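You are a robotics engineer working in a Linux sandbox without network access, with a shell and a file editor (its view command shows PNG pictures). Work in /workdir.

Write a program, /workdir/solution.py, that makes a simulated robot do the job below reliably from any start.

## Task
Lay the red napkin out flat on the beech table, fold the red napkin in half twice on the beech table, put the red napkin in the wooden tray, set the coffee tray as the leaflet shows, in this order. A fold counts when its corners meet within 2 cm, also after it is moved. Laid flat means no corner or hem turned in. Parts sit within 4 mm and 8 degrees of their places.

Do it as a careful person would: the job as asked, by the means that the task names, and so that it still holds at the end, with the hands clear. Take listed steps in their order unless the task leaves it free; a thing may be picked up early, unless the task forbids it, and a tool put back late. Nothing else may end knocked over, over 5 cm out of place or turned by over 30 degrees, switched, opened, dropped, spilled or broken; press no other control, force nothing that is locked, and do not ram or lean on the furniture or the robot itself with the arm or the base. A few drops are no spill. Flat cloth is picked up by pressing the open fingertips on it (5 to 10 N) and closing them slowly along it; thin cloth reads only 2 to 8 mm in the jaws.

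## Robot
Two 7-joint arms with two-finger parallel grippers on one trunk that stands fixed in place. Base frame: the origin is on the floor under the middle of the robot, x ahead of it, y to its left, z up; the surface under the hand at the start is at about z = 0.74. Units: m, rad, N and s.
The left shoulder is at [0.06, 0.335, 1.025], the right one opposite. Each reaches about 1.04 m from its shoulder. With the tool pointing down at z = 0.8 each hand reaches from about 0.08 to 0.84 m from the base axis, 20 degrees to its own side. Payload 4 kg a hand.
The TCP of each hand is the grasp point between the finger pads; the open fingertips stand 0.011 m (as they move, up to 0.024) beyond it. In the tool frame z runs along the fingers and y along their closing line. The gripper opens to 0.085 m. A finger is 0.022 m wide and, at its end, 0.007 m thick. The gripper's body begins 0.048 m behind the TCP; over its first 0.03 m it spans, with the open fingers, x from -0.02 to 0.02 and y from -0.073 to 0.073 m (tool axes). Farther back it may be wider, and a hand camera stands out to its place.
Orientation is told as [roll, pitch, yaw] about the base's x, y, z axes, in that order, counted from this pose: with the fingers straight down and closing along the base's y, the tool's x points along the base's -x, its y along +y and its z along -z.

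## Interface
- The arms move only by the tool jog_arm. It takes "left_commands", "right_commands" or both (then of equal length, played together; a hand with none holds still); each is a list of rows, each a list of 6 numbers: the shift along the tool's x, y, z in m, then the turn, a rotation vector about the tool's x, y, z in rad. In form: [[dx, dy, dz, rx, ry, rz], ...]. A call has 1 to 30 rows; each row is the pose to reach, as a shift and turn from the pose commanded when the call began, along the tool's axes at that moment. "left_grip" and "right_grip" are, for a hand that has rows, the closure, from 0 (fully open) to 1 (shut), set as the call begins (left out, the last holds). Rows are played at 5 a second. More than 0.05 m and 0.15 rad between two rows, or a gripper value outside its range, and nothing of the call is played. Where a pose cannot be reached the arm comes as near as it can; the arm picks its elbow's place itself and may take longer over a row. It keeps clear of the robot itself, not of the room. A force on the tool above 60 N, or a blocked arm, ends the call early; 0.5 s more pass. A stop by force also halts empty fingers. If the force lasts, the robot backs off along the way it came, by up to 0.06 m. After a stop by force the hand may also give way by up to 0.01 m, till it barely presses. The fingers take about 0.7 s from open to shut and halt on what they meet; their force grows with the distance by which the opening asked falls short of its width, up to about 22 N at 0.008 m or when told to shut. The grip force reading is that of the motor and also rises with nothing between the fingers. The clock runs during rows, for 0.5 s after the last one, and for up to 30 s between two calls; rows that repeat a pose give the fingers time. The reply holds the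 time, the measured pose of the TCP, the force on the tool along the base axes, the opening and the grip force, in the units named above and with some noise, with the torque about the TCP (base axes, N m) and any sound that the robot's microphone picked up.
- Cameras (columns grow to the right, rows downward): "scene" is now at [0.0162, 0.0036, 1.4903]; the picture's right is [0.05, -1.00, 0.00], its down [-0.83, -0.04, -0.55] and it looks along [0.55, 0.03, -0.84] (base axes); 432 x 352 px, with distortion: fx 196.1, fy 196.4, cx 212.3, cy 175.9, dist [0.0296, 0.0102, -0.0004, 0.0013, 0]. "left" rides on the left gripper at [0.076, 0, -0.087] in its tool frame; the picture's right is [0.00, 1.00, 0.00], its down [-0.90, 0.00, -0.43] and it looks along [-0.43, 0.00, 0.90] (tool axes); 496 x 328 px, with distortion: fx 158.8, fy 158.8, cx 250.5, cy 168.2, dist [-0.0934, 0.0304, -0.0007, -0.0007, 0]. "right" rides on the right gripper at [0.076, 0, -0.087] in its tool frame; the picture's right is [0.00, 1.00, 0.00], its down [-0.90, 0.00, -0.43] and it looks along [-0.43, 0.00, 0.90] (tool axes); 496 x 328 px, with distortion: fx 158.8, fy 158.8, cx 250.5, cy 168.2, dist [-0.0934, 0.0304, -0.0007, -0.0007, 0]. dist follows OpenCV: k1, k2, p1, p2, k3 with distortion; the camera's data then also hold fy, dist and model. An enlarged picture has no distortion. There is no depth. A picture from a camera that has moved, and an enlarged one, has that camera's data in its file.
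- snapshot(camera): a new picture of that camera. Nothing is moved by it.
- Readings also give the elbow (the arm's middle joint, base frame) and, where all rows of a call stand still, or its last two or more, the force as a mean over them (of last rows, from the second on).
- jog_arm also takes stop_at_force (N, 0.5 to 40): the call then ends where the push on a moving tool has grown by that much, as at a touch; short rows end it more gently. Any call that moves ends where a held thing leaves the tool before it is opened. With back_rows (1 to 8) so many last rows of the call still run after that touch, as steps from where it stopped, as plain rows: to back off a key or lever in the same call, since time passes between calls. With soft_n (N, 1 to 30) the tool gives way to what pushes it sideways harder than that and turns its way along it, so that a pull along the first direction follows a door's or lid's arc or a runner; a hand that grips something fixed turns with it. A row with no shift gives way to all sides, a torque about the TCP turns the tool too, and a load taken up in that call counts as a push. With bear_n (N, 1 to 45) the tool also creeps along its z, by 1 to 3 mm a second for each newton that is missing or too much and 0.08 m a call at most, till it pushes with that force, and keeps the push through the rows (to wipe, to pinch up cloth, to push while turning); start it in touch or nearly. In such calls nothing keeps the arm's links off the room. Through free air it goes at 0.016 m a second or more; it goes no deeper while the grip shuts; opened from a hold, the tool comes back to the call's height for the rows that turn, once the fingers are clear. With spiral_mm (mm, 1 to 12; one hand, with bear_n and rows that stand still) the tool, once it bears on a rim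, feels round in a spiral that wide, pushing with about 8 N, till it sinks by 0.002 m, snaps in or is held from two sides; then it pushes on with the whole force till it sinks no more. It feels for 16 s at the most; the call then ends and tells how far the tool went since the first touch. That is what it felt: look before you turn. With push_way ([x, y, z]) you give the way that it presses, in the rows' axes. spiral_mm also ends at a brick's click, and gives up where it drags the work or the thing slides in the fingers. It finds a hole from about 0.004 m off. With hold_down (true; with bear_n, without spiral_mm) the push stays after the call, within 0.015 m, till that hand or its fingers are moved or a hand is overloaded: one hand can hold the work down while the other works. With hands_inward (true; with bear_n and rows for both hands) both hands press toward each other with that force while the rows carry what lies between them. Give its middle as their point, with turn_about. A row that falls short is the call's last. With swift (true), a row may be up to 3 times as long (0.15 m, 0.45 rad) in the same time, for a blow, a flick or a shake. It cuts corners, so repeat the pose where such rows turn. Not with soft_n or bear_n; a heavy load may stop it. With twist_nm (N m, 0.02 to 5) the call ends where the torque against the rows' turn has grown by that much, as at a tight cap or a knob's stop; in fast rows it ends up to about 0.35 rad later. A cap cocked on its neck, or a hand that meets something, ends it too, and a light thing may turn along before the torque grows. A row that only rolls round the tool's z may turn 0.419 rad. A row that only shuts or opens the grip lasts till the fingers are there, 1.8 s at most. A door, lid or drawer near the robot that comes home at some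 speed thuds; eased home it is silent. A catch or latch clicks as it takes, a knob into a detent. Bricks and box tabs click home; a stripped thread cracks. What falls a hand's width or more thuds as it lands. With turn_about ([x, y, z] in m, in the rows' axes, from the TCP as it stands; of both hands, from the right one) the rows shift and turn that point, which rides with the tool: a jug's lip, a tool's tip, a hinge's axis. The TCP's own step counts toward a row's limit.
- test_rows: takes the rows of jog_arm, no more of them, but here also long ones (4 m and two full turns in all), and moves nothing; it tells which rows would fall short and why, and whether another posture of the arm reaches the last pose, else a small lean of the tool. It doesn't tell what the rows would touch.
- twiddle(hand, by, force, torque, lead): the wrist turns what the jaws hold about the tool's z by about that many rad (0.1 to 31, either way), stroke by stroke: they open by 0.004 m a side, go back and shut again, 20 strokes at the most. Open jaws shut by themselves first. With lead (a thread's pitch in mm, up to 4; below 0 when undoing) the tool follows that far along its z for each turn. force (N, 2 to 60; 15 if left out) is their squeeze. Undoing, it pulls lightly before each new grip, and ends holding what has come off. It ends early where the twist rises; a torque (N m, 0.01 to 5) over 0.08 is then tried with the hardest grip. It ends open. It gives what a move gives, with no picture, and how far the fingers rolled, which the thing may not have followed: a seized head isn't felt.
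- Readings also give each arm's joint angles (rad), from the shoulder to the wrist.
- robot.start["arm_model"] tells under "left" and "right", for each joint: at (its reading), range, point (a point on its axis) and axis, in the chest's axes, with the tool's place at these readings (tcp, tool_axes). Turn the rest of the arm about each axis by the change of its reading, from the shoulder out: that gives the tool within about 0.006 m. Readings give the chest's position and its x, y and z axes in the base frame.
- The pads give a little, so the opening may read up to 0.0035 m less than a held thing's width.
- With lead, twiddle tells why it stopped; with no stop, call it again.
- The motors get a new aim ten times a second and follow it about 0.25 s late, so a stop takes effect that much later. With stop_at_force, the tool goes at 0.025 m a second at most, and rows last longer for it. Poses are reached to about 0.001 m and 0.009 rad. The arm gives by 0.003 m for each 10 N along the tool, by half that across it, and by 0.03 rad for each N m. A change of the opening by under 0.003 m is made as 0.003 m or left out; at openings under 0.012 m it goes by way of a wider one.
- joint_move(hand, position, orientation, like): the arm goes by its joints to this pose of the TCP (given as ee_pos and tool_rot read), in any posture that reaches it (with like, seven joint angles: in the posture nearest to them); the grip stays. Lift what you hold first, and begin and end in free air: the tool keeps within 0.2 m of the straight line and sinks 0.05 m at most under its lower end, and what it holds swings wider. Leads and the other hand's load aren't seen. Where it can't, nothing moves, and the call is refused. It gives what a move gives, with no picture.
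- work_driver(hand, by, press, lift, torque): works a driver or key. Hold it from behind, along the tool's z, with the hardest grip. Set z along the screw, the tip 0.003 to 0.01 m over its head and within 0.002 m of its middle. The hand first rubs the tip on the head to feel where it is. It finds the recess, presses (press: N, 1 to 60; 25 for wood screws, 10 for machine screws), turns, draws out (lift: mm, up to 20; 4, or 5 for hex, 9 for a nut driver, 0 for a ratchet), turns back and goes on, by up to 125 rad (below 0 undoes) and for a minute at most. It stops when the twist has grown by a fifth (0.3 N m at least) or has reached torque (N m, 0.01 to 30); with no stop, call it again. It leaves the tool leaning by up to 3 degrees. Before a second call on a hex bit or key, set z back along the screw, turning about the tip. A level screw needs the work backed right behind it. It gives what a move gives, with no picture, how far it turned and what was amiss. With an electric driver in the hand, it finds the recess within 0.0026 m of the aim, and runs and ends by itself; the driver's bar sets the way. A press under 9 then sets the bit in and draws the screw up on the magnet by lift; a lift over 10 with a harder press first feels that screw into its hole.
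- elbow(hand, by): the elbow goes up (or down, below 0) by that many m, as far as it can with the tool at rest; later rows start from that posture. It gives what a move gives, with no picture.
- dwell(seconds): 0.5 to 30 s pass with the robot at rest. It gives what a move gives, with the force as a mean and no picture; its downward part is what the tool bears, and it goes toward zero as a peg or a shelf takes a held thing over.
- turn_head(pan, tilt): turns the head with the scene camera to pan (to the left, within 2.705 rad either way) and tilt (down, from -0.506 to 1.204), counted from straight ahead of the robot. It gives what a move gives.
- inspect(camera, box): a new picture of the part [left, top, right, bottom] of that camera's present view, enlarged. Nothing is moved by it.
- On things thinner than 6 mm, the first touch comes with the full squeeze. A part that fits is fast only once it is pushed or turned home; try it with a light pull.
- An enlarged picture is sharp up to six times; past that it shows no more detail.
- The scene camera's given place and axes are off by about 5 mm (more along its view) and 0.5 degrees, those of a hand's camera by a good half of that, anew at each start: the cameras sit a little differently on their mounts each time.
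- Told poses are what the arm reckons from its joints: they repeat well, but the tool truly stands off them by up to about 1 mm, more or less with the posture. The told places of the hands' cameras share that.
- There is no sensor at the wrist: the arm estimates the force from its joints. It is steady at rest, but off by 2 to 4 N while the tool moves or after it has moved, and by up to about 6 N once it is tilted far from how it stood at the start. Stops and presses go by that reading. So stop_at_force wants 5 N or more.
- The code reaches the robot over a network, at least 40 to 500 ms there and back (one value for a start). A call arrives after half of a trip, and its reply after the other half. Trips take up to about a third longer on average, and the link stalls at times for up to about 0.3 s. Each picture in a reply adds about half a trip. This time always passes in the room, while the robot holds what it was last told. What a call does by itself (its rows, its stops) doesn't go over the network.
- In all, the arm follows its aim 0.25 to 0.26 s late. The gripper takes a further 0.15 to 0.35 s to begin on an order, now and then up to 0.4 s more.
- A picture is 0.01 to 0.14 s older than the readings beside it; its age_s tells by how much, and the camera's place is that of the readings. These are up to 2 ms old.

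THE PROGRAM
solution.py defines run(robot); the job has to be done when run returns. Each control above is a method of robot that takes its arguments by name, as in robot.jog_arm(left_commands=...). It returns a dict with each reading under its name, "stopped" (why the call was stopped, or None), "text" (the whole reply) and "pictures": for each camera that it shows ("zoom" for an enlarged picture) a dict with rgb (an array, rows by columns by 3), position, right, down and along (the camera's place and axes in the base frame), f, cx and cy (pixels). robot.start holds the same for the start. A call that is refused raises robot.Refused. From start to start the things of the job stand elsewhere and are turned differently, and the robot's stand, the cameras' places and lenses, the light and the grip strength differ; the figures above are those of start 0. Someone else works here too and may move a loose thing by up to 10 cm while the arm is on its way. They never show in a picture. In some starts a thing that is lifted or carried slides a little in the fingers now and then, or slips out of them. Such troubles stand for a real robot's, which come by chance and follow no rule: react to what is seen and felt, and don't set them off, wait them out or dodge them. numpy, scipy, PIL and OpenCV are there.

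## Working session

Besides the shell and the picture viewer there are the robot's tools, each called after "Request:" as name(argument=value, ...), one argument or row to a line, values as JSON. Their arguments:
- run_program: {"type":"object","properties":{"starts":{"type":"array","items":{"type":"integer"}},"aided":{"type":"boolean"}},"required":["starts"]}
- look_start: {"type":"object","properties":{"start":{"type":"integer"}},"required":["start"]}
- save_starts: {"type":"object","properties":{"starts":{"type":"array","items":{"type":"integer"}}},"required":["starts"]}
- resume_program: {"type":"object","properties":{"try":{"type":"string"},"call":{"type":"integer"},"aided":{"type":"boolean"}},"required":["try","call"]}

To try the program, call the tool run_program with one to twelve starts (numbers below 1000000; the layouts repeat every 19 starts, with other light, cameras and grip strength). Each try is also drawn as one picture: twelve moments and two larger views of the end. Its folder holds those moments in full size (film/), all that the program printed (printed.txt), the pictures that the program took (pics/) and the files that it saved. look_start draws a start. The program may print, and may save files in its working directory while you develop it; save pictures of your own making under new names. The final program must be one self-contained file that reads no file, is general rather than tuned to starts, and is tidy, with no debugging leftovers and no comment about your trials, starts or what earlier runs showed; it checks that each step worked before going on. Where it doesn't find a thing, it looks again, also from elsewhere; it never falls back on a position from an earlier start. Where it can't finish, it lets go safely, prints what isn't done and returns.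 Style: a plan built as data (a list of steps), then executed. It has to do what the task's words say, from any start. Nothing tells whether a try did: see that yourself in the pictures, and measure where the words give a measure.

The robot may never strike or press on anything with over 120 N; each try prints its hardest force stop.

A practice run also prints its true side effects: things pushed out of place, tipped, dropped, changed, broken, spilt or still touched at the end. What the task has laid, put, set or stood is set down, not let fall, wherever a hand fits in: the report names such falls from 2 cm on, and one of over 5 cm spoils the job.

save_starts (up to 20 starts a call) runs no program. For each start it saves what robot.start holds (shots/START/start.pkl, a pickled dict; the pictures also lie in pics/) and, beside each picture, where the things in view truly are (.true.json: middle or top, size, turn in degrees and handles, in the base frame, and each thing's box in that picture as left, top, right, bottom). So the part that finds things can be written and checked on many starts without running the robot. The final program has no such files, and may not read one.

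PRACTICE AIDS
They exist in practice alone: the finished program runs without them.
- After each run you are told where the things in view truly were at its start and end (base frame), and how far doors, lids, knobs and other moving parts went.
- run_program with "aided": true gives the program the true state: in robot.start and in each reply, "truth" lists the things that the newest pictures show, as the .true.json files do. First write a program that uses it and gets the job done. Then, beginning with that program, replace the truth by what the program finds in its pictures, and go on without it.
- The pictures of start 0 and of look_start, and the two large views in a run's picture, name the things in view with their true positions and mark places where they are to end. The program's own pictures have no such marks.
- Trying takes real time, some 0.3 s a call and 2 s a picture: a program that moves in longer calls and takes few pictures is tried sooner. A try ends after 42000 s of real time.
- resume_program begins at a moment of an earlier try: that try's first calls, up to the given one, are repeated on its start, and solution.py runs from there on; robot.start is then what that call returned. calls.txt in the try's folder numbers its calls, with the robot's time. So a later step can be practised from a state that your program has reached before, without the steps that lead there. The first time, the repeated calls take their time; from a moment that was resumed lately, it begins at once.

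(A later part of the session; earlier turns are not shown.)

Request:
run_program(
  starts=[39,43,46,48,51,54,55,40,44,47,50,53],
  aided=true,
)

```text
start 39: the program ran to its end; ended at 655 s after 367 calls; force stops 0; side effects: none; picture: runs/033_start39/film.png
truly, at the start (base frame, m): red napkin middle [0.346, 0.019, 0.76], its own corners [[0.354, 0.036, 0.74], [0.446, -0.009, 0.741], [0.328, 0.013, 0.792], [0.217, 0.081, 0.741]], 25% lying open; beech table top [0.6, 0.03, 0.74], turned -90.0 degrees; wooden tray inside top [0.362, 0.293, 0.745], turned -89.0 degrees; copper coffee tray middle [0.305, -0.273, 0.745], turned -94.0 degrees; coffee saucer middle [0.54, -0.227, 0.754], turned -78.0 degrees; small water tumbler middle [0.441, -0.218, 0.78], turned -78.0 degrees; brass sweet dish middle [0.462, -0.298, 0.757], turned -78.0 degrees; lemon cologne bottle middle [0.493, -0.353, 0.784], turned -78.0 degrees; guest cup middle [0.577, -0.352, 0.772], turned -78.0 degrees; domed dish lid middle [0.486, -0.414, 0.767], turned -78.0 degrees; crockery tray middle [0.52, -0.305, 0.744], turned -78.0 degrees; coffee tray leaflet middle [0.754, -0.041, 0.873], turned -79.0 degrees; wooden tray middle [0.362, 0.293, 0.754], turned -89.0 degrees
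truly, at the end (base frame, m): red napkin middle [0.464, 0.057, 0.745], its own corners [[0.39, 0.014, 0.741], [0.497, 0.224, 0.741], [0.298, 0.07, 0.741], [0.52, -0.113, 0.741]], 53% lying open; beech table top [0.6, 0.03, 0.74], turned -90.0 degrees; wooden tray inside top [0.364, 0.297, 0.745], turned -88.0 degrees; copper coffee tray middle [0.305, -0.273, 0.745], turned -94.0 degrees; coffee saucer middle [0.31, -0.209, 0.754], turned -94.0 degrees; small water tumbler middle [0.337, -0.318, 0.78], turned -94.0 degrees; brass sweet dish middle [0.275, -0.358, 0.757], turned -93.0 degrees; lemon cologne bottle middle [0.26, -0.286, 0.784], turned -94.0 degrees; guest cup middle [0.31, -0.219, 0.777], turned -94.0 degrees; domed dish lid middle [0.276, -0.358, 0.788], turned -94.0 degrees; wooden tray middle [0.364, 0.297, 0.754], turned -88.0 degrees; crockery tray middle [0.52, -0.305, 0.744], turned -78.0 degrees
flat 229 1.0; fold1 [3, 4]; 307 s, could not fold the napkin in half again: the second fold is not true; time up; end 651; saucer [-0.2, 0.5] 0.744 0 0; cup [-0.2, 1.2] 0.749 0 0; tumbler [0.7, -0.9] 0.744 0 0; dish [0.9, 0.0] 0.744 1 0; lid [0.8, 1.0] 0.765 0 0; bottle [0.1, 0.0] 0.744 0 0;

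start 43: the program ran to its end; ended at 651 s after 395 calls; force stops 0; side effects: none; picture: runs/033_start43/film.png
truly, at the start (base frame, m): red napkin middle [0.34, -0.109, 0.754], its own corners [[0.338, -0.097, 0.741], [0.453, -0.119, 0.748], [0.37, -0.1, 0.79], [0.215, -0.046, 0.741]], 24% lying open; beech table top [0.6, -0.12, 0.74], turned -90.0 degrees; wooden tray inside top [0.387, 0.171, 0.745], turned -62.0 degrees; copper coffee tray middle [0.32, -0.45, 0.745], turned -90.0 degrees; coffee saucer middle [0.54, -0.377, 0.754], turned -78.0 degrees; small water tumbler middle [0.441, -0.369, 0.78], turned -78.0 degrees; brass sweet dish middle [0.462, -0.448, 0.757], turned -78.0 degrees; lemon cologne bottle middle [0.493, -0.503, 0.784], turned -78.0 degrees; guest cup middle [0.605, -0.595, 0.768], turned 23.0 degrees; domed dish lid middle [0.589, -0.488, 0.767], turned 20.0 degrees; crockery tray middle [0.52, -0.455, 0.744], turned -78.0 degrees; wooden tray middle [0.387, 0.171, 0.754], turned -62.0 degrees; coffee tray leaflet middle [0.735, -0.21, 0.873], turned -82.0 degrees
truly, at the end (base frame, m): red napkin middle [0.367, -0.085, 0.745], its own corners [[0.508, 0.057, 0.741], [0.47, -0.216, 0.741], [0.243, -0.22, 0.741], [0.245, 0.056, 0.742]], 78% lying open; beech table top [0.6, -0.12, 0.74], turned -90.0 degrees; wooden tray inside top [0.387, 0.165, 0.745], turned -63.0 degrees; copper coffee tray middle [0.32, -0.45, 0.745], turned -90.0 degrees; coffee saucer middle [0.32, -0.385, 0.754], turned -89.0 degrees; small water tumbler middle [0.355, -0.491, 0.78], turned -90.0 degrees; brass sweet dish middle [0.296, -0.536, 0.757], turned -90.0 degrees; lemon cologne bottle middle [0.276, -0.466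, 0.784], turned -90.0 degrees; guest cup middle [0.321, -0.395, 0.777], turned -89.0 degrees; domed dish lid middle [0.296, -0.535, 0.788], turned 8.0 degrees; crockery tray middle [0.52, -0.455, 0.744], turned -78.0 degrees; wooden tray middle [0.387, 0.165, 0.754], turned -63.0 degrees; coffee tray leaflet middle [0.735, -0.21, 0.873], turned -82.0 degrees
flat 175 0.97; fold1 [5, 8]; fold2 243 16; 274 s, could not put the napkin in the wooden tray: the napkin does not lie folded in the wooden tray; time up; end 647; saucer [-1.0, 0.0] 0.744 1 0; cup [-1.0, 0.8] 0.749 1 0; tumbler [-1.0, -1.0] 0.744 0 0; dish [0.0, -0.0] 0.744 0 0; lid [-1.0, -0.0] 0.765 98 0; bottle [0.0, 0.0] 0.744 0 0;

start 46: the program ran to its end; ended at 662 s after 383 calls; force stops 0; side effects: none; picture: runs/033_start46/film.png
truly, at the start (base frame, m): red napkin middle [0.432, -0.078, 0.761], its own corners [[0.413, -0.092, 0.741], [0.522, -0.097, 0.742], [0.389, -0.096, 0.765], [0.337, -0.049, 0.741]], 18% lying open; beech table top [0.6, -0.07, 0.74], turned -90.0 degrees; wooden tray inside top [0.44, 0.253, 0.745], turned -85.0 degrees; copper coffee tray middle [0.292, -0.434, 0.745], turned -90.0 degrees; coffee saucer middle [0.54, -0.327, 0.754], turned -78.0 degrees; small water tumbler middle [0.441, -0.319, 0.78], turned -78.0 degrees; brass sweet dish middle [0.462, -0.398, 0.757], turned -78.0 degrees; lemon cologne bottle middle [0.493, -0.453, 0.784], turned -78.0 degrees; guest cup middle [0.622, -0.474, 0.776], turned 37.0 degrees; domed dish lid middle [0.486, -0.515, 0.767], turned -78.0 degrees; wooden tray middle [0.44, 0.253, 0.754], turned -85.0 degrees; crockery tray middle [0.52, -0.405, 0.744], turned -78.0 degrees; coffee tray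 leaflet middle [0.743, -0.138, 0.873], turned -102.0 degrees
truly, at the end (base frame, m): red napkin middle [0.451, -0.033, 0.747], its own corners [[0.388, 0.048, 0.744], [0.443, -0.161, 0.741], [0.447, -0.088, 0.741], [0.4, 0.031, 0.744]], 33% lying open; beech table top [0.6, -0.07, 0.74], turned -90.0 degrees; wooden tray inside top [0.441, 0.257, 0.745], turned -84.0 degrees; copper coffee tray middle [0.292, -0.434, 0.745], turned -90.0 degrees; coffee saucer middle [0.293, -0.37, 0.754], turned -99.0 degrees; small water tumbler middle [0.327, -0.475, 0.78], turned -90.0 degrees; brass sweet dish middle [0.268, -0.52, 0.757], turned -90.0 degrees; lemon cologne bottle middle [0.248, -0.45, 0.784], turned -90.0 degrees; guest cup middle [0.294, -0.382, 0.777], turned -92.0 degrees; domed dish lid middle [0.268, -0.52, 0.788], turned -83.0 degrees; crockery tray middle [0.52, -0.405, 0.744], turned -78.0 degrees; wooden tray middle [0.441, 0.257, 0.754], turned -84.0 degrees
flat 286 0.97; fold1 [4, 8]; 360 s, could not fold the napkin in half again: the second fold is not true; time up; end 658; saucer [0.0, 1.0] 0.744 -9 0; cup [2.0, 2.3] 0.749 -2 0; tumbler [-1.0, -1.0] 0.744 0 0; dish [0.0, 0.0] 0.744 0 0; lid [0.0, 0.0] 0.765 7 0; bottle [0.0, 0.0] 0.744 0 0;

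start 48: the program ran to its end; ended at 628 s after 385 calls; force stops 0; side effects: none; picture: runs/033_start48/film.png
truly, at the start (base frame, m): red napkin middle [0.419, -0.043, 0.756], its own corners [[0.399, -0.043, 0.74], [0.508, -0.057, 0.741], [0.383, -0.073, 0.745], [0.303, 0.003, 0.741]], 22% lying open; beech table top [0.6, -0.07, 0.74], turned -90.0 degrees; wooden tray inside top [0.471, 0.196, 0.745], turned -92.0 degrees; copper coffee tray middle [0.301, -0.406, 0.745], turned -90.0 degrees; coffee saucer middle [0.54, -0.327, 0.754], turned -78.0 degrees; small water tumbler middle [0.441, -0.319, 0.78], turned -78.0 degrees; brass sweet dish middle [0.462, -0.398, 0.757], turned -78.0 degrees; lemon cologne bottle middle [0.493, -0.453, 0.784], turned -78.0 degrees; guest cup middle [0.592, -0.465, 0.772], turned 113.0 degrees; domed dish lid middle [0.486, -0.515, 0.767], turned -78.0 degrees; crockery tray middle [0.52, -0.405, 0.744], turned -78.0 degrees; wooden tray middle [0.471, 0.196, 0.754], turned -92.0 degrees; coffee tray leaflet middle [0.752, -0.107, 0.873], turned -96.0 degrees
truly, at the end (base frame, m): red napkin middle [0.395, -0.024, 0.745], its own corners [[0.286, 0.14, 0.743], [0.539, 0.062, 0.741], [0.519, -0.156, 0.741], [0.251, -0.149, 0.75]], 77% lying open; beech table top [0.6, -0.07, 0.74], turned -90.0 degrees; wooden tray inside top [0.471, 0.194, 0.745], turned -93.0 degrees; copper coffee tray middle [0.301, -0.406, 0.745], turned -90.0 degrees; coffee saucer middle [0.302, -0.341, 0.754], turned -90.0 degrees; small water tumbler middle [0.336, -0.448, 0.78], turned -91.0 degrees; brass sweet dish middle [0.275, -0.492, 0.757], turned -90.0 degrees; lemon cologne bottle middle [0.257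, -0.421, 0.784], turned -93.0 degrees; guest cup middle [0.301, -0.35, 0.777], turned -91.0 degrees; domed dish lid middle [0.276, -0.493, 0.788], turned -88.0 degrees; crockery tray middle [0.52, -0.405, 0.744], turned -78.0 degrees; wooden tray middle [0.471, 0.194, 0.754], turned -93.0 degrees
time up; end 624; saucer [-1.0, 1.0] 0.744 0 0; cup [-2.0, 0.2] 0.749 -1 0; tumbler [-0.0, -1.0] 0.744 -1 0; dish [-0.0, -2.0] 0.744 0 0; lid [1.0, -1.0] 0.765 2 0; bottle [-1.0, 0.0] 0.744 -3 0;

start 51: the program ran to its end; ended at 629 s after 379 calls; force stops 0; side effects: none; picture: runs/033_start51/film.png
truly, at the start (base frame, m): red napkin middle [0.415, 0.04, 0.762], its own corners [[0.423, 0.049, 0.741], [0.529, 0.017, 0.741], [0.375, -0.003, 0.775], [0.283, 0.09, 0.741]], 24% lying open; beech table top [0.65, -0.02, 0.74], turned -90.0 degrees; wooden tray inside top [0.489, 0.235, 0.745], turned -81.0 degrees; copper coffee tray middle [0.359, -0.357, 0.745], turned -89.0 degrees; coffee saucer middle [0.59, -0.277, 0.754], turned -78.0 degrees; small water tumbler middle [0.491, -0.268, 0.78], turned -78.0 degrees; brass sweet dish middle [0.512, -0.348, 0.757], turned -78.0 degrees; lemon cologne bottle middle [0.543, -0.403, 0.784], turned -78.0 degrees; guest cup middle [0.627, -0.402, 0.772], turned -78.0 degrees; domed dish lid middle [0.536, -0.464, 0.767], turned -78.0 degrees; wooden tray middle [0.489, 0.235, 0.754], turned -81.0 degrees; crockery tray middle [0.57, -0.355, 0.744], turned -78.0 degrees; coffee tray leaflet middle [0.802, -0.088, 0.873], turned -88.0 degrees
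truly, at the end (base frame, m): red napkin middle [0.331, 0.056, 0.738], its own corners [[0.429, 0.1, 0.762], [0.493, -0.048, 0.741], [0.245, -0.088, 0.7], [0.257, 0.201, 0.682]], 58% lying open; beech table top [0.65, -0.02, 0.74], turned -90.0 degrees; wooden tray inside top [0.489, 0.239, 0.745], turned -80.0 degrees; copper coffee tray middle [0.359, -0.357, 0.745], turned -89.0 degrees; coffee saucer middle [0.358, -0.293, 0.754], turned -84.0 degrees; small water tumbler middle [0.396, -0.399, 0.78], turned -87.0 degrees; brass sweet dish middle [0.338, -0.444, 0.757], turned -89.0 degrees; lemon cologne bottle middle [0.315, -0.375, 0.784], turned -87.0 degrees; guest cup middle [0.36, -0.304, 0.777], turned -89.0 degrees; domed dish lid middle [0.338, -0.444, 0.788], turned -87.0 degrees; crockery tray middle [0.57, -0.355, 0.744], turned -78.0 degrees; wooden tray middle [0.489, 0.239, 0.754], turned -80.0 degrees
flat 186 0.98; fold1 [3, 5]; 256 s, could not fold the napkin in half again: the second fold is not true; time up; end 625; saucer [-0.0, 0.1] 0.744 5 0; cup [1.0, 1.9] 0.749 0 0; tumbler [0.6, 0.3] 0.744 2 0; dish [0.6, 1.5] 0.744 0 0; lid [0.6, 1.5] 0.765 2 0; bottle [1.2, -0.3] 0.744 2 0;

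start 54: the program ran to its end; ended at 631 s after 358 calls; force stops 0; side effects: none; picture: runs/033_start54/film.png
truly, at the start (base frame, m): red napkin middle [0.426, -0.048, 0.758], its own corners [[0.416, -0.039, 0.741], [0.531, -0.052, 0.742], [0.465, -0.033, 0.767], [0.311, 0.015, 0.742]], 25% lying open; beech table top [0.65, -0.02, 0.74], turned -90.0 degrees; wooden tray inside top [0.441, 0.217, 0.745], turned -104.0 degrees; copper coffee tray middle [0.342, -0.355, 0.745], turned -91.0 degrees; coffee saucer middle [0.564, -0.243, 0.757], turned 92.0 degrees; small water tumbler middle [0.491, -0.269, 0.78], turned -78.0 degrees; brass sweet dish middle [0.512, -0.348, 0.757], turned -78.0 degrees; lemon cologne bottle middle [0.543, -0.403, 0.784], turned -78.0 degrees; guest cup middle [0.627, -0.402, 0.772], turned -78.0 degrees; domed dish lid middle [0.536, -0.464, 0.767], turned -78.0 degrees; wooden tray middle [0.441, 0.217, 0.754], turned -104.0 degrees; crockery tray middle [0.57, -0.355, 0.744], turned -78.0 degrees; coffee tray leaflet middle [0.808, -0.052, 0.873], turned -100.0 degrees
truly, at the end (base frame, m): red napkin middle [0.444, -0.009, 0.745], its own corners [[0.575, 0.122, 0.741], [0.315, 0.124, 0.741], [0.29, -0.139, 0.741], [0.565, -0.144, 0.741]], 79% lying open; beech table top [0.65, -0.02, 0.74], turned -90.0 degrees; wooden tray inside top [0.44, 0.218, 0.745], turned -105.0 degrees; copper coffee tray middle [0.342, -0.355, 0.745], turned -91.0 degrees; coffee saucer middle [0.343, -0.29, 0.754], turned 77.0 degrees; small water tumbler middle [0.377, -0.397, 0.78], turned -89.0 degrees; brass sweet dish middle [0.318, -0.441, 0.757], turned -91.0 degrees; lemon cologne bottle middle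 [0.298, -0.371, 0.784], turned -91.0 degrees; guest cup middle [0.344, -0.3, 0.777], turned -91.0 degrees; domed dish lid middle [0.317, -0.441, 0.788], turned -89.0 degrees; crockery tray middle [0.57, -0.355, 0.744], turned -78.0 degrees; wooden tray middle [0.44, 0.218, 0.754], turned -105.0 degrees
time up; end 628; saucer [-1.0, -0.1] 0.744 168 0; cup [-1.0, 1.0] 0.749 0 0; tumbler [-0.6, -0.3] 0.744 2 0; dish [0.4, 1.5] 0.744 0 0; lid [0.4, 0.5] 0.765 2 0; bottle [0.8, 0.3] 0.744 0 0;

start 55: the program ran to its end; ended at 614 s after 368 calls; force stops 0; side effects: none; picture: runs/033_start55/film.png
truly, at the start (base frame, m): red napkin middle [0.445, -0.069, 0.757], its own corners [[0.455, -0.05, 0.741], [0.56, -0.061, 0.741], [0.465, -0.117, 0.78], [0.316, -0.015, 0.741]], 26% lying open; beech table top [0.65, -0.02, 0.74], turned -90.0 degrees; wooden tray inside top [0.484, 0.227, 0.745], turned -120.0 degrees; copper coffee tray middle [0.356, -0.328, 0.745], turned -91.0 degrees; coffee saucer middle [0.59, -0.277, 0.754], turned -78.0 degrees; small water tumbler middle [0.491, -0.269, 0.78], turned -78.0 degrees; brass sweet dish middle [0.512, -0.348, 0.757], turned -78.0 degrees; lemon cologne bottle middle [0.543, -0.403, 0.784], turned -78.0 degrees; guest cup middle [0.662, -0.409, 0.772], turned -20.0 degrees; domed dish lid middle [0.536, -0.465, 0.767], turned -78.0 degrees; crockery tray middle [0.57, -0.355, 0.744], turned -78.0 degrees; wooden tray middle [0.484, 0.227, 0.754], turned -120.0 degrees
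truly, at the end (base frame, m): red napkin middle [0.526, -0.008, 0.75], its own corners [[0.563, -0.181, 0.741], [0.386, 0.024, 0.752], [0.628, 0.04, 0.746], [0.531, -0.01, 0.748]], 41% lying open; beech table top [0.65, -0.02, 0.74], turned -90.0 degrees; wooden tray inside top [0.484, 0.229, 0.745], turned -120.0 degrees; copper coffee tray middle [0.356, -0.328, 0.745], turned -91.0 degrees; coffee saucer middle [0.357, -0.263, 0.754], turned -90.0 degrees; small water tumbler middle [0.392, -0.37, 0.782], turned -90.0 degrees; brass sweet dish middle [0.331, -0.413, 0.757], turned -90.0 degrees; lemon cologne bottle middle [0.312, -0.343, 0.784], turned -86.0 degrees; guest cup middle [0.359, -0.272, 0.777], turned -86.0 degrees; domed dish lid middle [0.332, -0.413, 0.788], turned -87.0 degrees; crockery tray middle [0.57, -0.355, 0.744], turned -78.0 degrees; wooden tray middle [0.484, 0.229, 0.754], turned -120.0 degrees
flat 165 1.0; 191 s, could not fold the napkin in half: the first fold is not true; time up; end 611; saucer [-1.0, -0.1] 0.744 1 0; cup [-2.0, 1.2] 0.749 5 0; tumbler [-0.6, 0.7] 0.743 1 5; dish [-0.6, 0.5] 0.744 1 0; lid [-0.6, 1.5] 0.765 4 0; bottle [-0.2, 0.3] 0.744 5 0;

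start 40: the program ran to its end; ended at 616 s after 399 calls; force stops 0; side effects: none; picture: runs/033_start40/film.png
truly, at the start (base frame, m): red napkin middle [0.491, -0.089, 0.761], its own corners [[0.479, -0.088, 0.74], [0.573, -0.099, 0.746], [0.446, -0.112, 0.765], [0.361, -0.079, 0.741]], 21% lying open; beech table top [0.6, -0.07, 0.74], turned -90.0 degrees; wooden tray inside top [0.385, 0.294, 0.745], turned -91.0 degrees; copper coffee tray middle [0.302, -0.441, 0.745], turned -90.0 degrees; coffee saucer middle [0.54, -0.327, 0.754], turned -78.0 degrees; small water tumbler middle [0.441, -0.318, 0.78], turned -78.0 degrees; brass sweet dish middle [0.462, -0.398, 0.757], turned -78.0 degrees; lemon cologne bottle middle [0.493, -0.453, 0.784], turned -78.0 degrees; guest cup middle [0.577, -0.452, 0.772], turned -78.0 degrees; domed dish lid middle [0.486, -0.514, 0.767], turned -78.0 degrees; crockery tray middle [0.52, -0.405, 0.744], turned -78.0 degrees; coffee tray leaflet middle [0.657, -0.023, 0.873], turned -86.0 degrees; wooden tray middle [0.385, 0.294, 0.754], turned -91.0 degrees
truly, at the end (base frame, m): red napkin middle [0.378, 0.309, 0.749], its own corners [[0.285, 0.288, 0.749], [0.281, 0.294, 0.746], [0.282, 0.303, 0.746], [0.287, 0.269, 0.747]], 26% lying open; beech table top [0.6, -0.07, 0.74], turned -90.0 degrees; wooden tray inside top [0.385, 0.292, 0.745], turned -91.0 degrees; copper coffee tray middle [0.302, -0.441, 0.745], turned -90.0 degrees; coffee saucer middle [0.303, -0.378, 0.754], turned -90.0 degrees; small water tumbler middle [0.338, -0.483, 0.78], turned -90.0 degrees; brass sweet dish middle [0.279, -0.527, 0.757], turned -90.0 degrees; lemon cologne bottle middle [0.258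, -0.457, 0.784], turned -90.0 degrees; guest cup middle [0.303, -0.388, 0.777], turned -89.0 degrees; domed dish lid middle [0.28, -0.527, 0.788], turned -90.0 degrees; wooden tray middle [0.385, 0.292, 0.754], turned -91.0 degrees; crockery tray middle [0.52, -0.405, 0.744], turned -78.0 degrees
flat 307 0.98; fold1 [1, 6]; fold2 371 9; 403 s, could not put the napkin in the wooden tray: the napkin does not lie folded in the wooden tray; time up; end 613; saucer [1.0, 1.0] 0.744 0 0; cup [1.0, 0.8] 0.749 1 0; tumbler [-0.0, 0.0] 0.744 0 0; dish [0.0, 1.0] 0.744 0 0; lid [0.0, 2.0] 0.765 0 0; bottle [0.0, 0.0] 0.744 0 0;

start 44: the program ran to its end; ended at 539 s after 251 calls; force stops 0; side effects: none; picture: runs/033_start44/film.png
truly, at the start (base frame, m): red napkin middle [0.428, -0.045, 0.756], its own corners [[0.427, -0.021, 0.74], [0.536, -0.038, 0.743], [0.394, -0.109, 0.743], [0.315, 0.027, 0.741]], 23% lying open; beech table top [0.6, -0.02, 0.74], turned -90.0 degrees; wooden tray inside top [0.405, 0.304, 0.745], turned -89.0 degrees; copper coffee tray middle [0.306, -0.285, 0.745], turned -86.0 degrees; coffee saucer middle [0.54, -0.277, 0.754], turned -78.0 degrees; small water tumbler middle [0.441, -0.269, 0.78], turned -78.0 degrees; brass sweet dish middle [0.462, -0.348, 0.757], turned -78.0 degrees; lemon cologne bottle middle [0.493, -0.403, 0.784], turned -78.0 degrees; guest cup middle [0.577, -0.402, 0.772], turned -78.0 degrees; domed dish lid middle [0.486, -0.465, 0.767], turned -78.0 degrees; coffee tray leaflet middle [0.713, 0.02, 0.873], turned -90.0 degrees; wooden tray middle [0.405, 0.304, 0.754], turned -89.0 degrees; crockery tray middle [0.52, -0.355, 0.744], turned -78.0 degrees
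truly, at the end (base frame, m): red napkin middle [0.434, 0.05, 0.748], its own corners [[0.546, 0.194, 0.742], [0.313, 0.075, 0.751], [0.515, -0.124, 0.741], [0.37, 0.048, 0.741]], 42% lying open; beech table top [0.6, -0.02, 0.74], turned -90.0 degrees; wooden tray inside top [0.404, 0.303, 0.745], turned -89.0 degrees; copper coffee tray middle [0.306, -0.285, 0.745], turned -86.0 degrees; coffee saucer middle [0.302, -0.222, 0.754], turned -86.0 degrees; small water tumbler middle [0.441, -0.269, 0.78], turned -78.0 degrees; brass sweet dish middle [0.462, -0.348, 0.757], turned -78.0 degrees; lemon cologne bottle middle [0.493, -0.403, 0.784], turned -78.0 degrees; guest cup middle [0.613, -0.425, 0.768], turned -117.0 degrees; domed dish lid middle [0.486, -0.465, 0.767], turned -78.0 degrees; wooden tray middle [0.404, 0.303, 0.754], turned -89.0 degrees; crockery tray middle [0.52, -0.355, 0.744], turned -78.0 degrees
time up; 530 s, could not stand the cup on the saucer, handle to the right: the cup is not to be seen; saucer [0.9, 0.4] 0.744 0 0; cup [216.5, 301.6] 0.721 -31 75; tumbler [-48.5, 99.8] 0.744 8 0; dish [-12.3, 175.2] 0.744 8 0; lid [106.1, 191.0] 0.744 8 0; bottle [114.8, 222.3] 0.744 8 0;

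start 47: the program ran to its end; ended at 669 s after 409 calls; force stops 0; side effects: none; picture: runs/033_start47/film.png
truly, at the start (base frame, m): red napkin middle [0.361, -0.025, 0.759], its own corners [[0.367, -0.006, 0.741], [0.458, -0.035, 0.741], [0.347, -0.081, 0.755], [0.223, -0.006, 0.741]], 22% lying open; beech table top [0.6, 0.03, 0.74], turned -90.0 degrees; wooden tray inside top [0.412, 0.296, 0.745], turned -55.0 degrees; copper coffee tray middle [0.307, -0.33, 0.745], turned -87.0 degrees; coffee saucer middle [0.54, -0.227, 0.754], turned -78.0 degrees; small water tumbler middle [0.441, -0.219, 0.78], turned -78.0 degrees; brass sweet dish middle [0.462, -0.298, 0.757], turned -78.0 degrees; lemon cologne bottle middle [0.493, -0.353, 0.784], turned -78.0 degrees; guest cup middle [0.701, -0.339, 0.768], turned -13.0 degrees; domed dish lid middle [0.486, -0.415, 0.767], turned -78.0 degrees; crockery tray middle [0.52, -0.305, 0.744], turned -78.0 degrees; wooden tray middle [0.412, 0.296, 0.754], turned -55.0 degrees; coffee tray leaflet middle [0.738, 0.02, 0.873], turned -94.0 degrees
truly, at the end (base frame, m): red napkin middle [0.458, 0.075, 0.747], its own corners [[0.4, 0.115, 0.745], [0.405, -0.061, 0.741], [0.406, -0.068, 0.745], [0.413, 0.152, 0.749]], 38% lying open; beech table top [0.6, 0.03, 0.74], turned -90.0 degrees; wooden tray inside top [0.41, 0.294, 0.745], turned -57.0 degrees; copper coffee tray middle [0.307, -0.33, 0.745], turned -87.0 degrees; coffee saucer middle [0.305, -0.267, 0.754], turned -87.0 degrees; small water tumbler middle [0.345, -0.37, 0.78], turned -87.0 degrees; brass sweet dish middle [0.287, -0.417, 0.757], turned -87.0 degrees; lemon cologne bottle middle [0.265, -0.348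, 0.784], turned -81.0 degrees; guest cup middle [0.306, -0.277, 0.777], turned -87.0 degrees; domed dish lid middle [0.288, -0.418, 0.788], turned -87.0 degrees; wooden tray middle [0.41, 0.294, 0.754], turned -57.0 degrees; crockery tray middle [0.52, -0.305, 0.744], turned -78.0 degrees
flat 293 0.97; 316 s, could not fold the napkin in half: the first fold is not true; time up; end 666; saucer [1.0, 1.3] 0.744 0 0; cup [1.0, 1.8] 0.749 0 0; tumbler [-0.1, -0.1] 0.744 0 0; dish [-0.2, -0.5] 0.744 0 0; lid [0.9, 0.4] 0.765 0 0; bottle [-0.2, 1.1] 0.744 6 0;

start 50: the program ran to its end; ended at 671 s after 367 calls; force stops 0; side effects: none; picture: runs/033_start50/film.png
truly, at the start (base frame, m): red napkin middle [0.406, 0.063, 0.758], its own corners [[0.388, 0.068, 0.741], [0.506, 0.062, 0.741], [0.395, 0.022, 0.766], [0.277, 0.096, 0.741]], 22% lying open; beech table top [0.6, 0.03, 0.74], turned -90.0 degrees; wooden tray inside top [0.456, 0.303, 0.745], turned -76.0 degrees; copper coffee tray middle [0.312, -0.288, 0.745], turned -91.0 degrees; coffee saucer middle [0.54, -0.227, 0.754], turned -78.0 degrees; small water tumbler middle [0.441, -0.219, 0.78], turned -78.0 degrees; brass sweet dish middle [0.462, -0.298, 0.757], turned -78.0 degrees; lemon cologne bottle middle [0.493, -0.353, 0.784], turned -78.0 degrees; guest cup middle [0.596, -0.402, 0.772], turned -74.0 degrees; domed dish lid middle [0.486, -0.415, 0.767], turned -78.0 degrees; crockery tray middle [0.52, -0.305, 0.744], turned -78.0 degrees; wooden tray middle [0.456, 0.303, 0.754], turned -76.0 degrees; coffee tray leaflet middle [0.757, 0.012, 0.873], turned -89.0 degrees
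truly, at the end (base frame, m): red napkin middle [0.434, 0.082, 0.745], its own corners [[0.326, 0.225, 0.741], [0.298, -0.056, 0.751], [0.573, -0.047, 0.741], [0.524, 0.186, 0.741]], 81% lying open; beech table top [0.6, 0.03, 0.74], turned -90.0 degrees; wooden tray inside top [0.452, 0.307, 0.745], turned -77.0 degrees; copper coffee tray middle [0.312, -0.288, 0.745], turned -91.0 degrees; coffee saucer middle [0.312, -0.226, 0.754], turned -91.0 degrees; small water tumbler middle [0.346, -0.331, 0.78], turned -91.0 degrees; brass sweet dish middle [0.286, -0.375, 0.757], turned -91.0 degrees; lemon cologne bottle middle [0.267, -0.304, 0.784], turned -90.0 degrees; guest cup middle [0.311, -0.236, 0.777], turned -90.0 degrees; domed dish lid middle [0.287, -0.375, 0.788], turned -91.0 degrees; wooden tray middle [0.452, 0.307, 0.754], turned -77.0 degrees; crockery tray middle [0.52, -0.305, 0.744], turned -78.0 degrees
time up; end 667; saucer [2.0, -1.1] 0.744 0 0; cup [2.0, -2.1] 0.749 1 0; tumbler [0.4, -1.3] 0.744 0 0; dish [1.4, -0.5] 0.744 0 0; lid [1.4, 0.5] 0.765 0 0; bottle [0.8, -0.7] 0.744 1 0;

start 53: the program ran to its end; ended at 625 s after 392 calls; force stops 0; side effects: none; picture: runs/033_start53/film.png
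truly, at the start (base frame, m): red napkin middle [0.353, -0.018, 0.762], its own corners [[0.359, -0.01, 0.74], [0.462, -0.035, 0.744], [0.319, -0.063, 0.777], [0.214, 0.016, 0.741]], 24% lying open; beech table top [0.6, 0.03, 0.74], turned -90.0 degrees; wooden tray inside top [0.431, 0.234, 0.745], turned -85.0 degrees; copper coffee tray middle [0.31, -0.3, 0.745], turned -90.0 degrees; coffee saucer middle [0.54, -0.227, 0.754], turned -78.0 degrees; small water tumbler middle [0.441, -0.219, 0.78], turned -78.0 degrees; brass sweet dish middle [0.462, -0.298, 0.757], turned -78.0 degrees; lemon cologne bottle middle [0.493, -0.353, 0.784], turned -78.0 degrees; guest cup middle [0.577, -0.352, 0.772], turned -78.0 degrees; domed dish lid middle [0.486, -0.415, 0.767], turned -78.0 degrees; crockery tray middle [0.52, -0.305, 0.744], turned -78.0 degrees; coffee tray leaflet middle [0.722, 0.065, 0.873], turned -94.0 degrees; wooden tray middle [0.431, 0.234, 0.754], turned -85.0 degrees
truly, at the end (base frame, m): red napkin middle [0.476, 0.058, 0.755], its own corners [[0.417, 0.005, 0.757], [0.452, -0.008, 0.759], [0.447, -0.011, 0.762], [0.469, 0.012, 0.756]], 19% lying open; beech table top [0.6, 0.03, 0.74], turned -90.0 degrees; wooden tray inside top [0.427, 0.23, 0.745], turned -87.0 degrees; copper coffee tray middle [0.31, -0.3, 0.745], turned -90.0 degrees; coffee saucer middle [0.312, -0.236, 0.754], turned -99.0 degrees; small water tumbler middle [0.346, -0.341, 0.78], turned -90.0 degrees; brass sweet dish middle [0.286, -0.386, 0.757], turned -90.0 degrees; lemon cologne bottle middle [0.266, -0.315, 0.784], turned -89.0 degrees; guest cup middle [0.312, -0.246, 0.777], turned -90.0 degrees; domed dish lid middle [0.286, -0.387, 0.788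], turned -90.0 degrees; crockery tray middle [0.52, -0.305, 0.744], turned -78.0 degrees; wooden tray middle [0.427, 0.23, 0.754], turned -87.0 degrees
flat 207 0.94; fold1 [8, 79]; 268 s, could not fold the napkin in half again: the second fold is not true; time up; end 622; saucer [0.0, 2.0] 0.744 -9 0; cup [0.0, 2.0] 0.749 0 0; tumbler [-1.0, -0.0] 0.744 0 0; dish [0.0, -0.0] 0.744 0 0; lid [1.0, -0.0] 0.765 0 0; bottle [-1.0, 0.0] 0.744 1 0;
```

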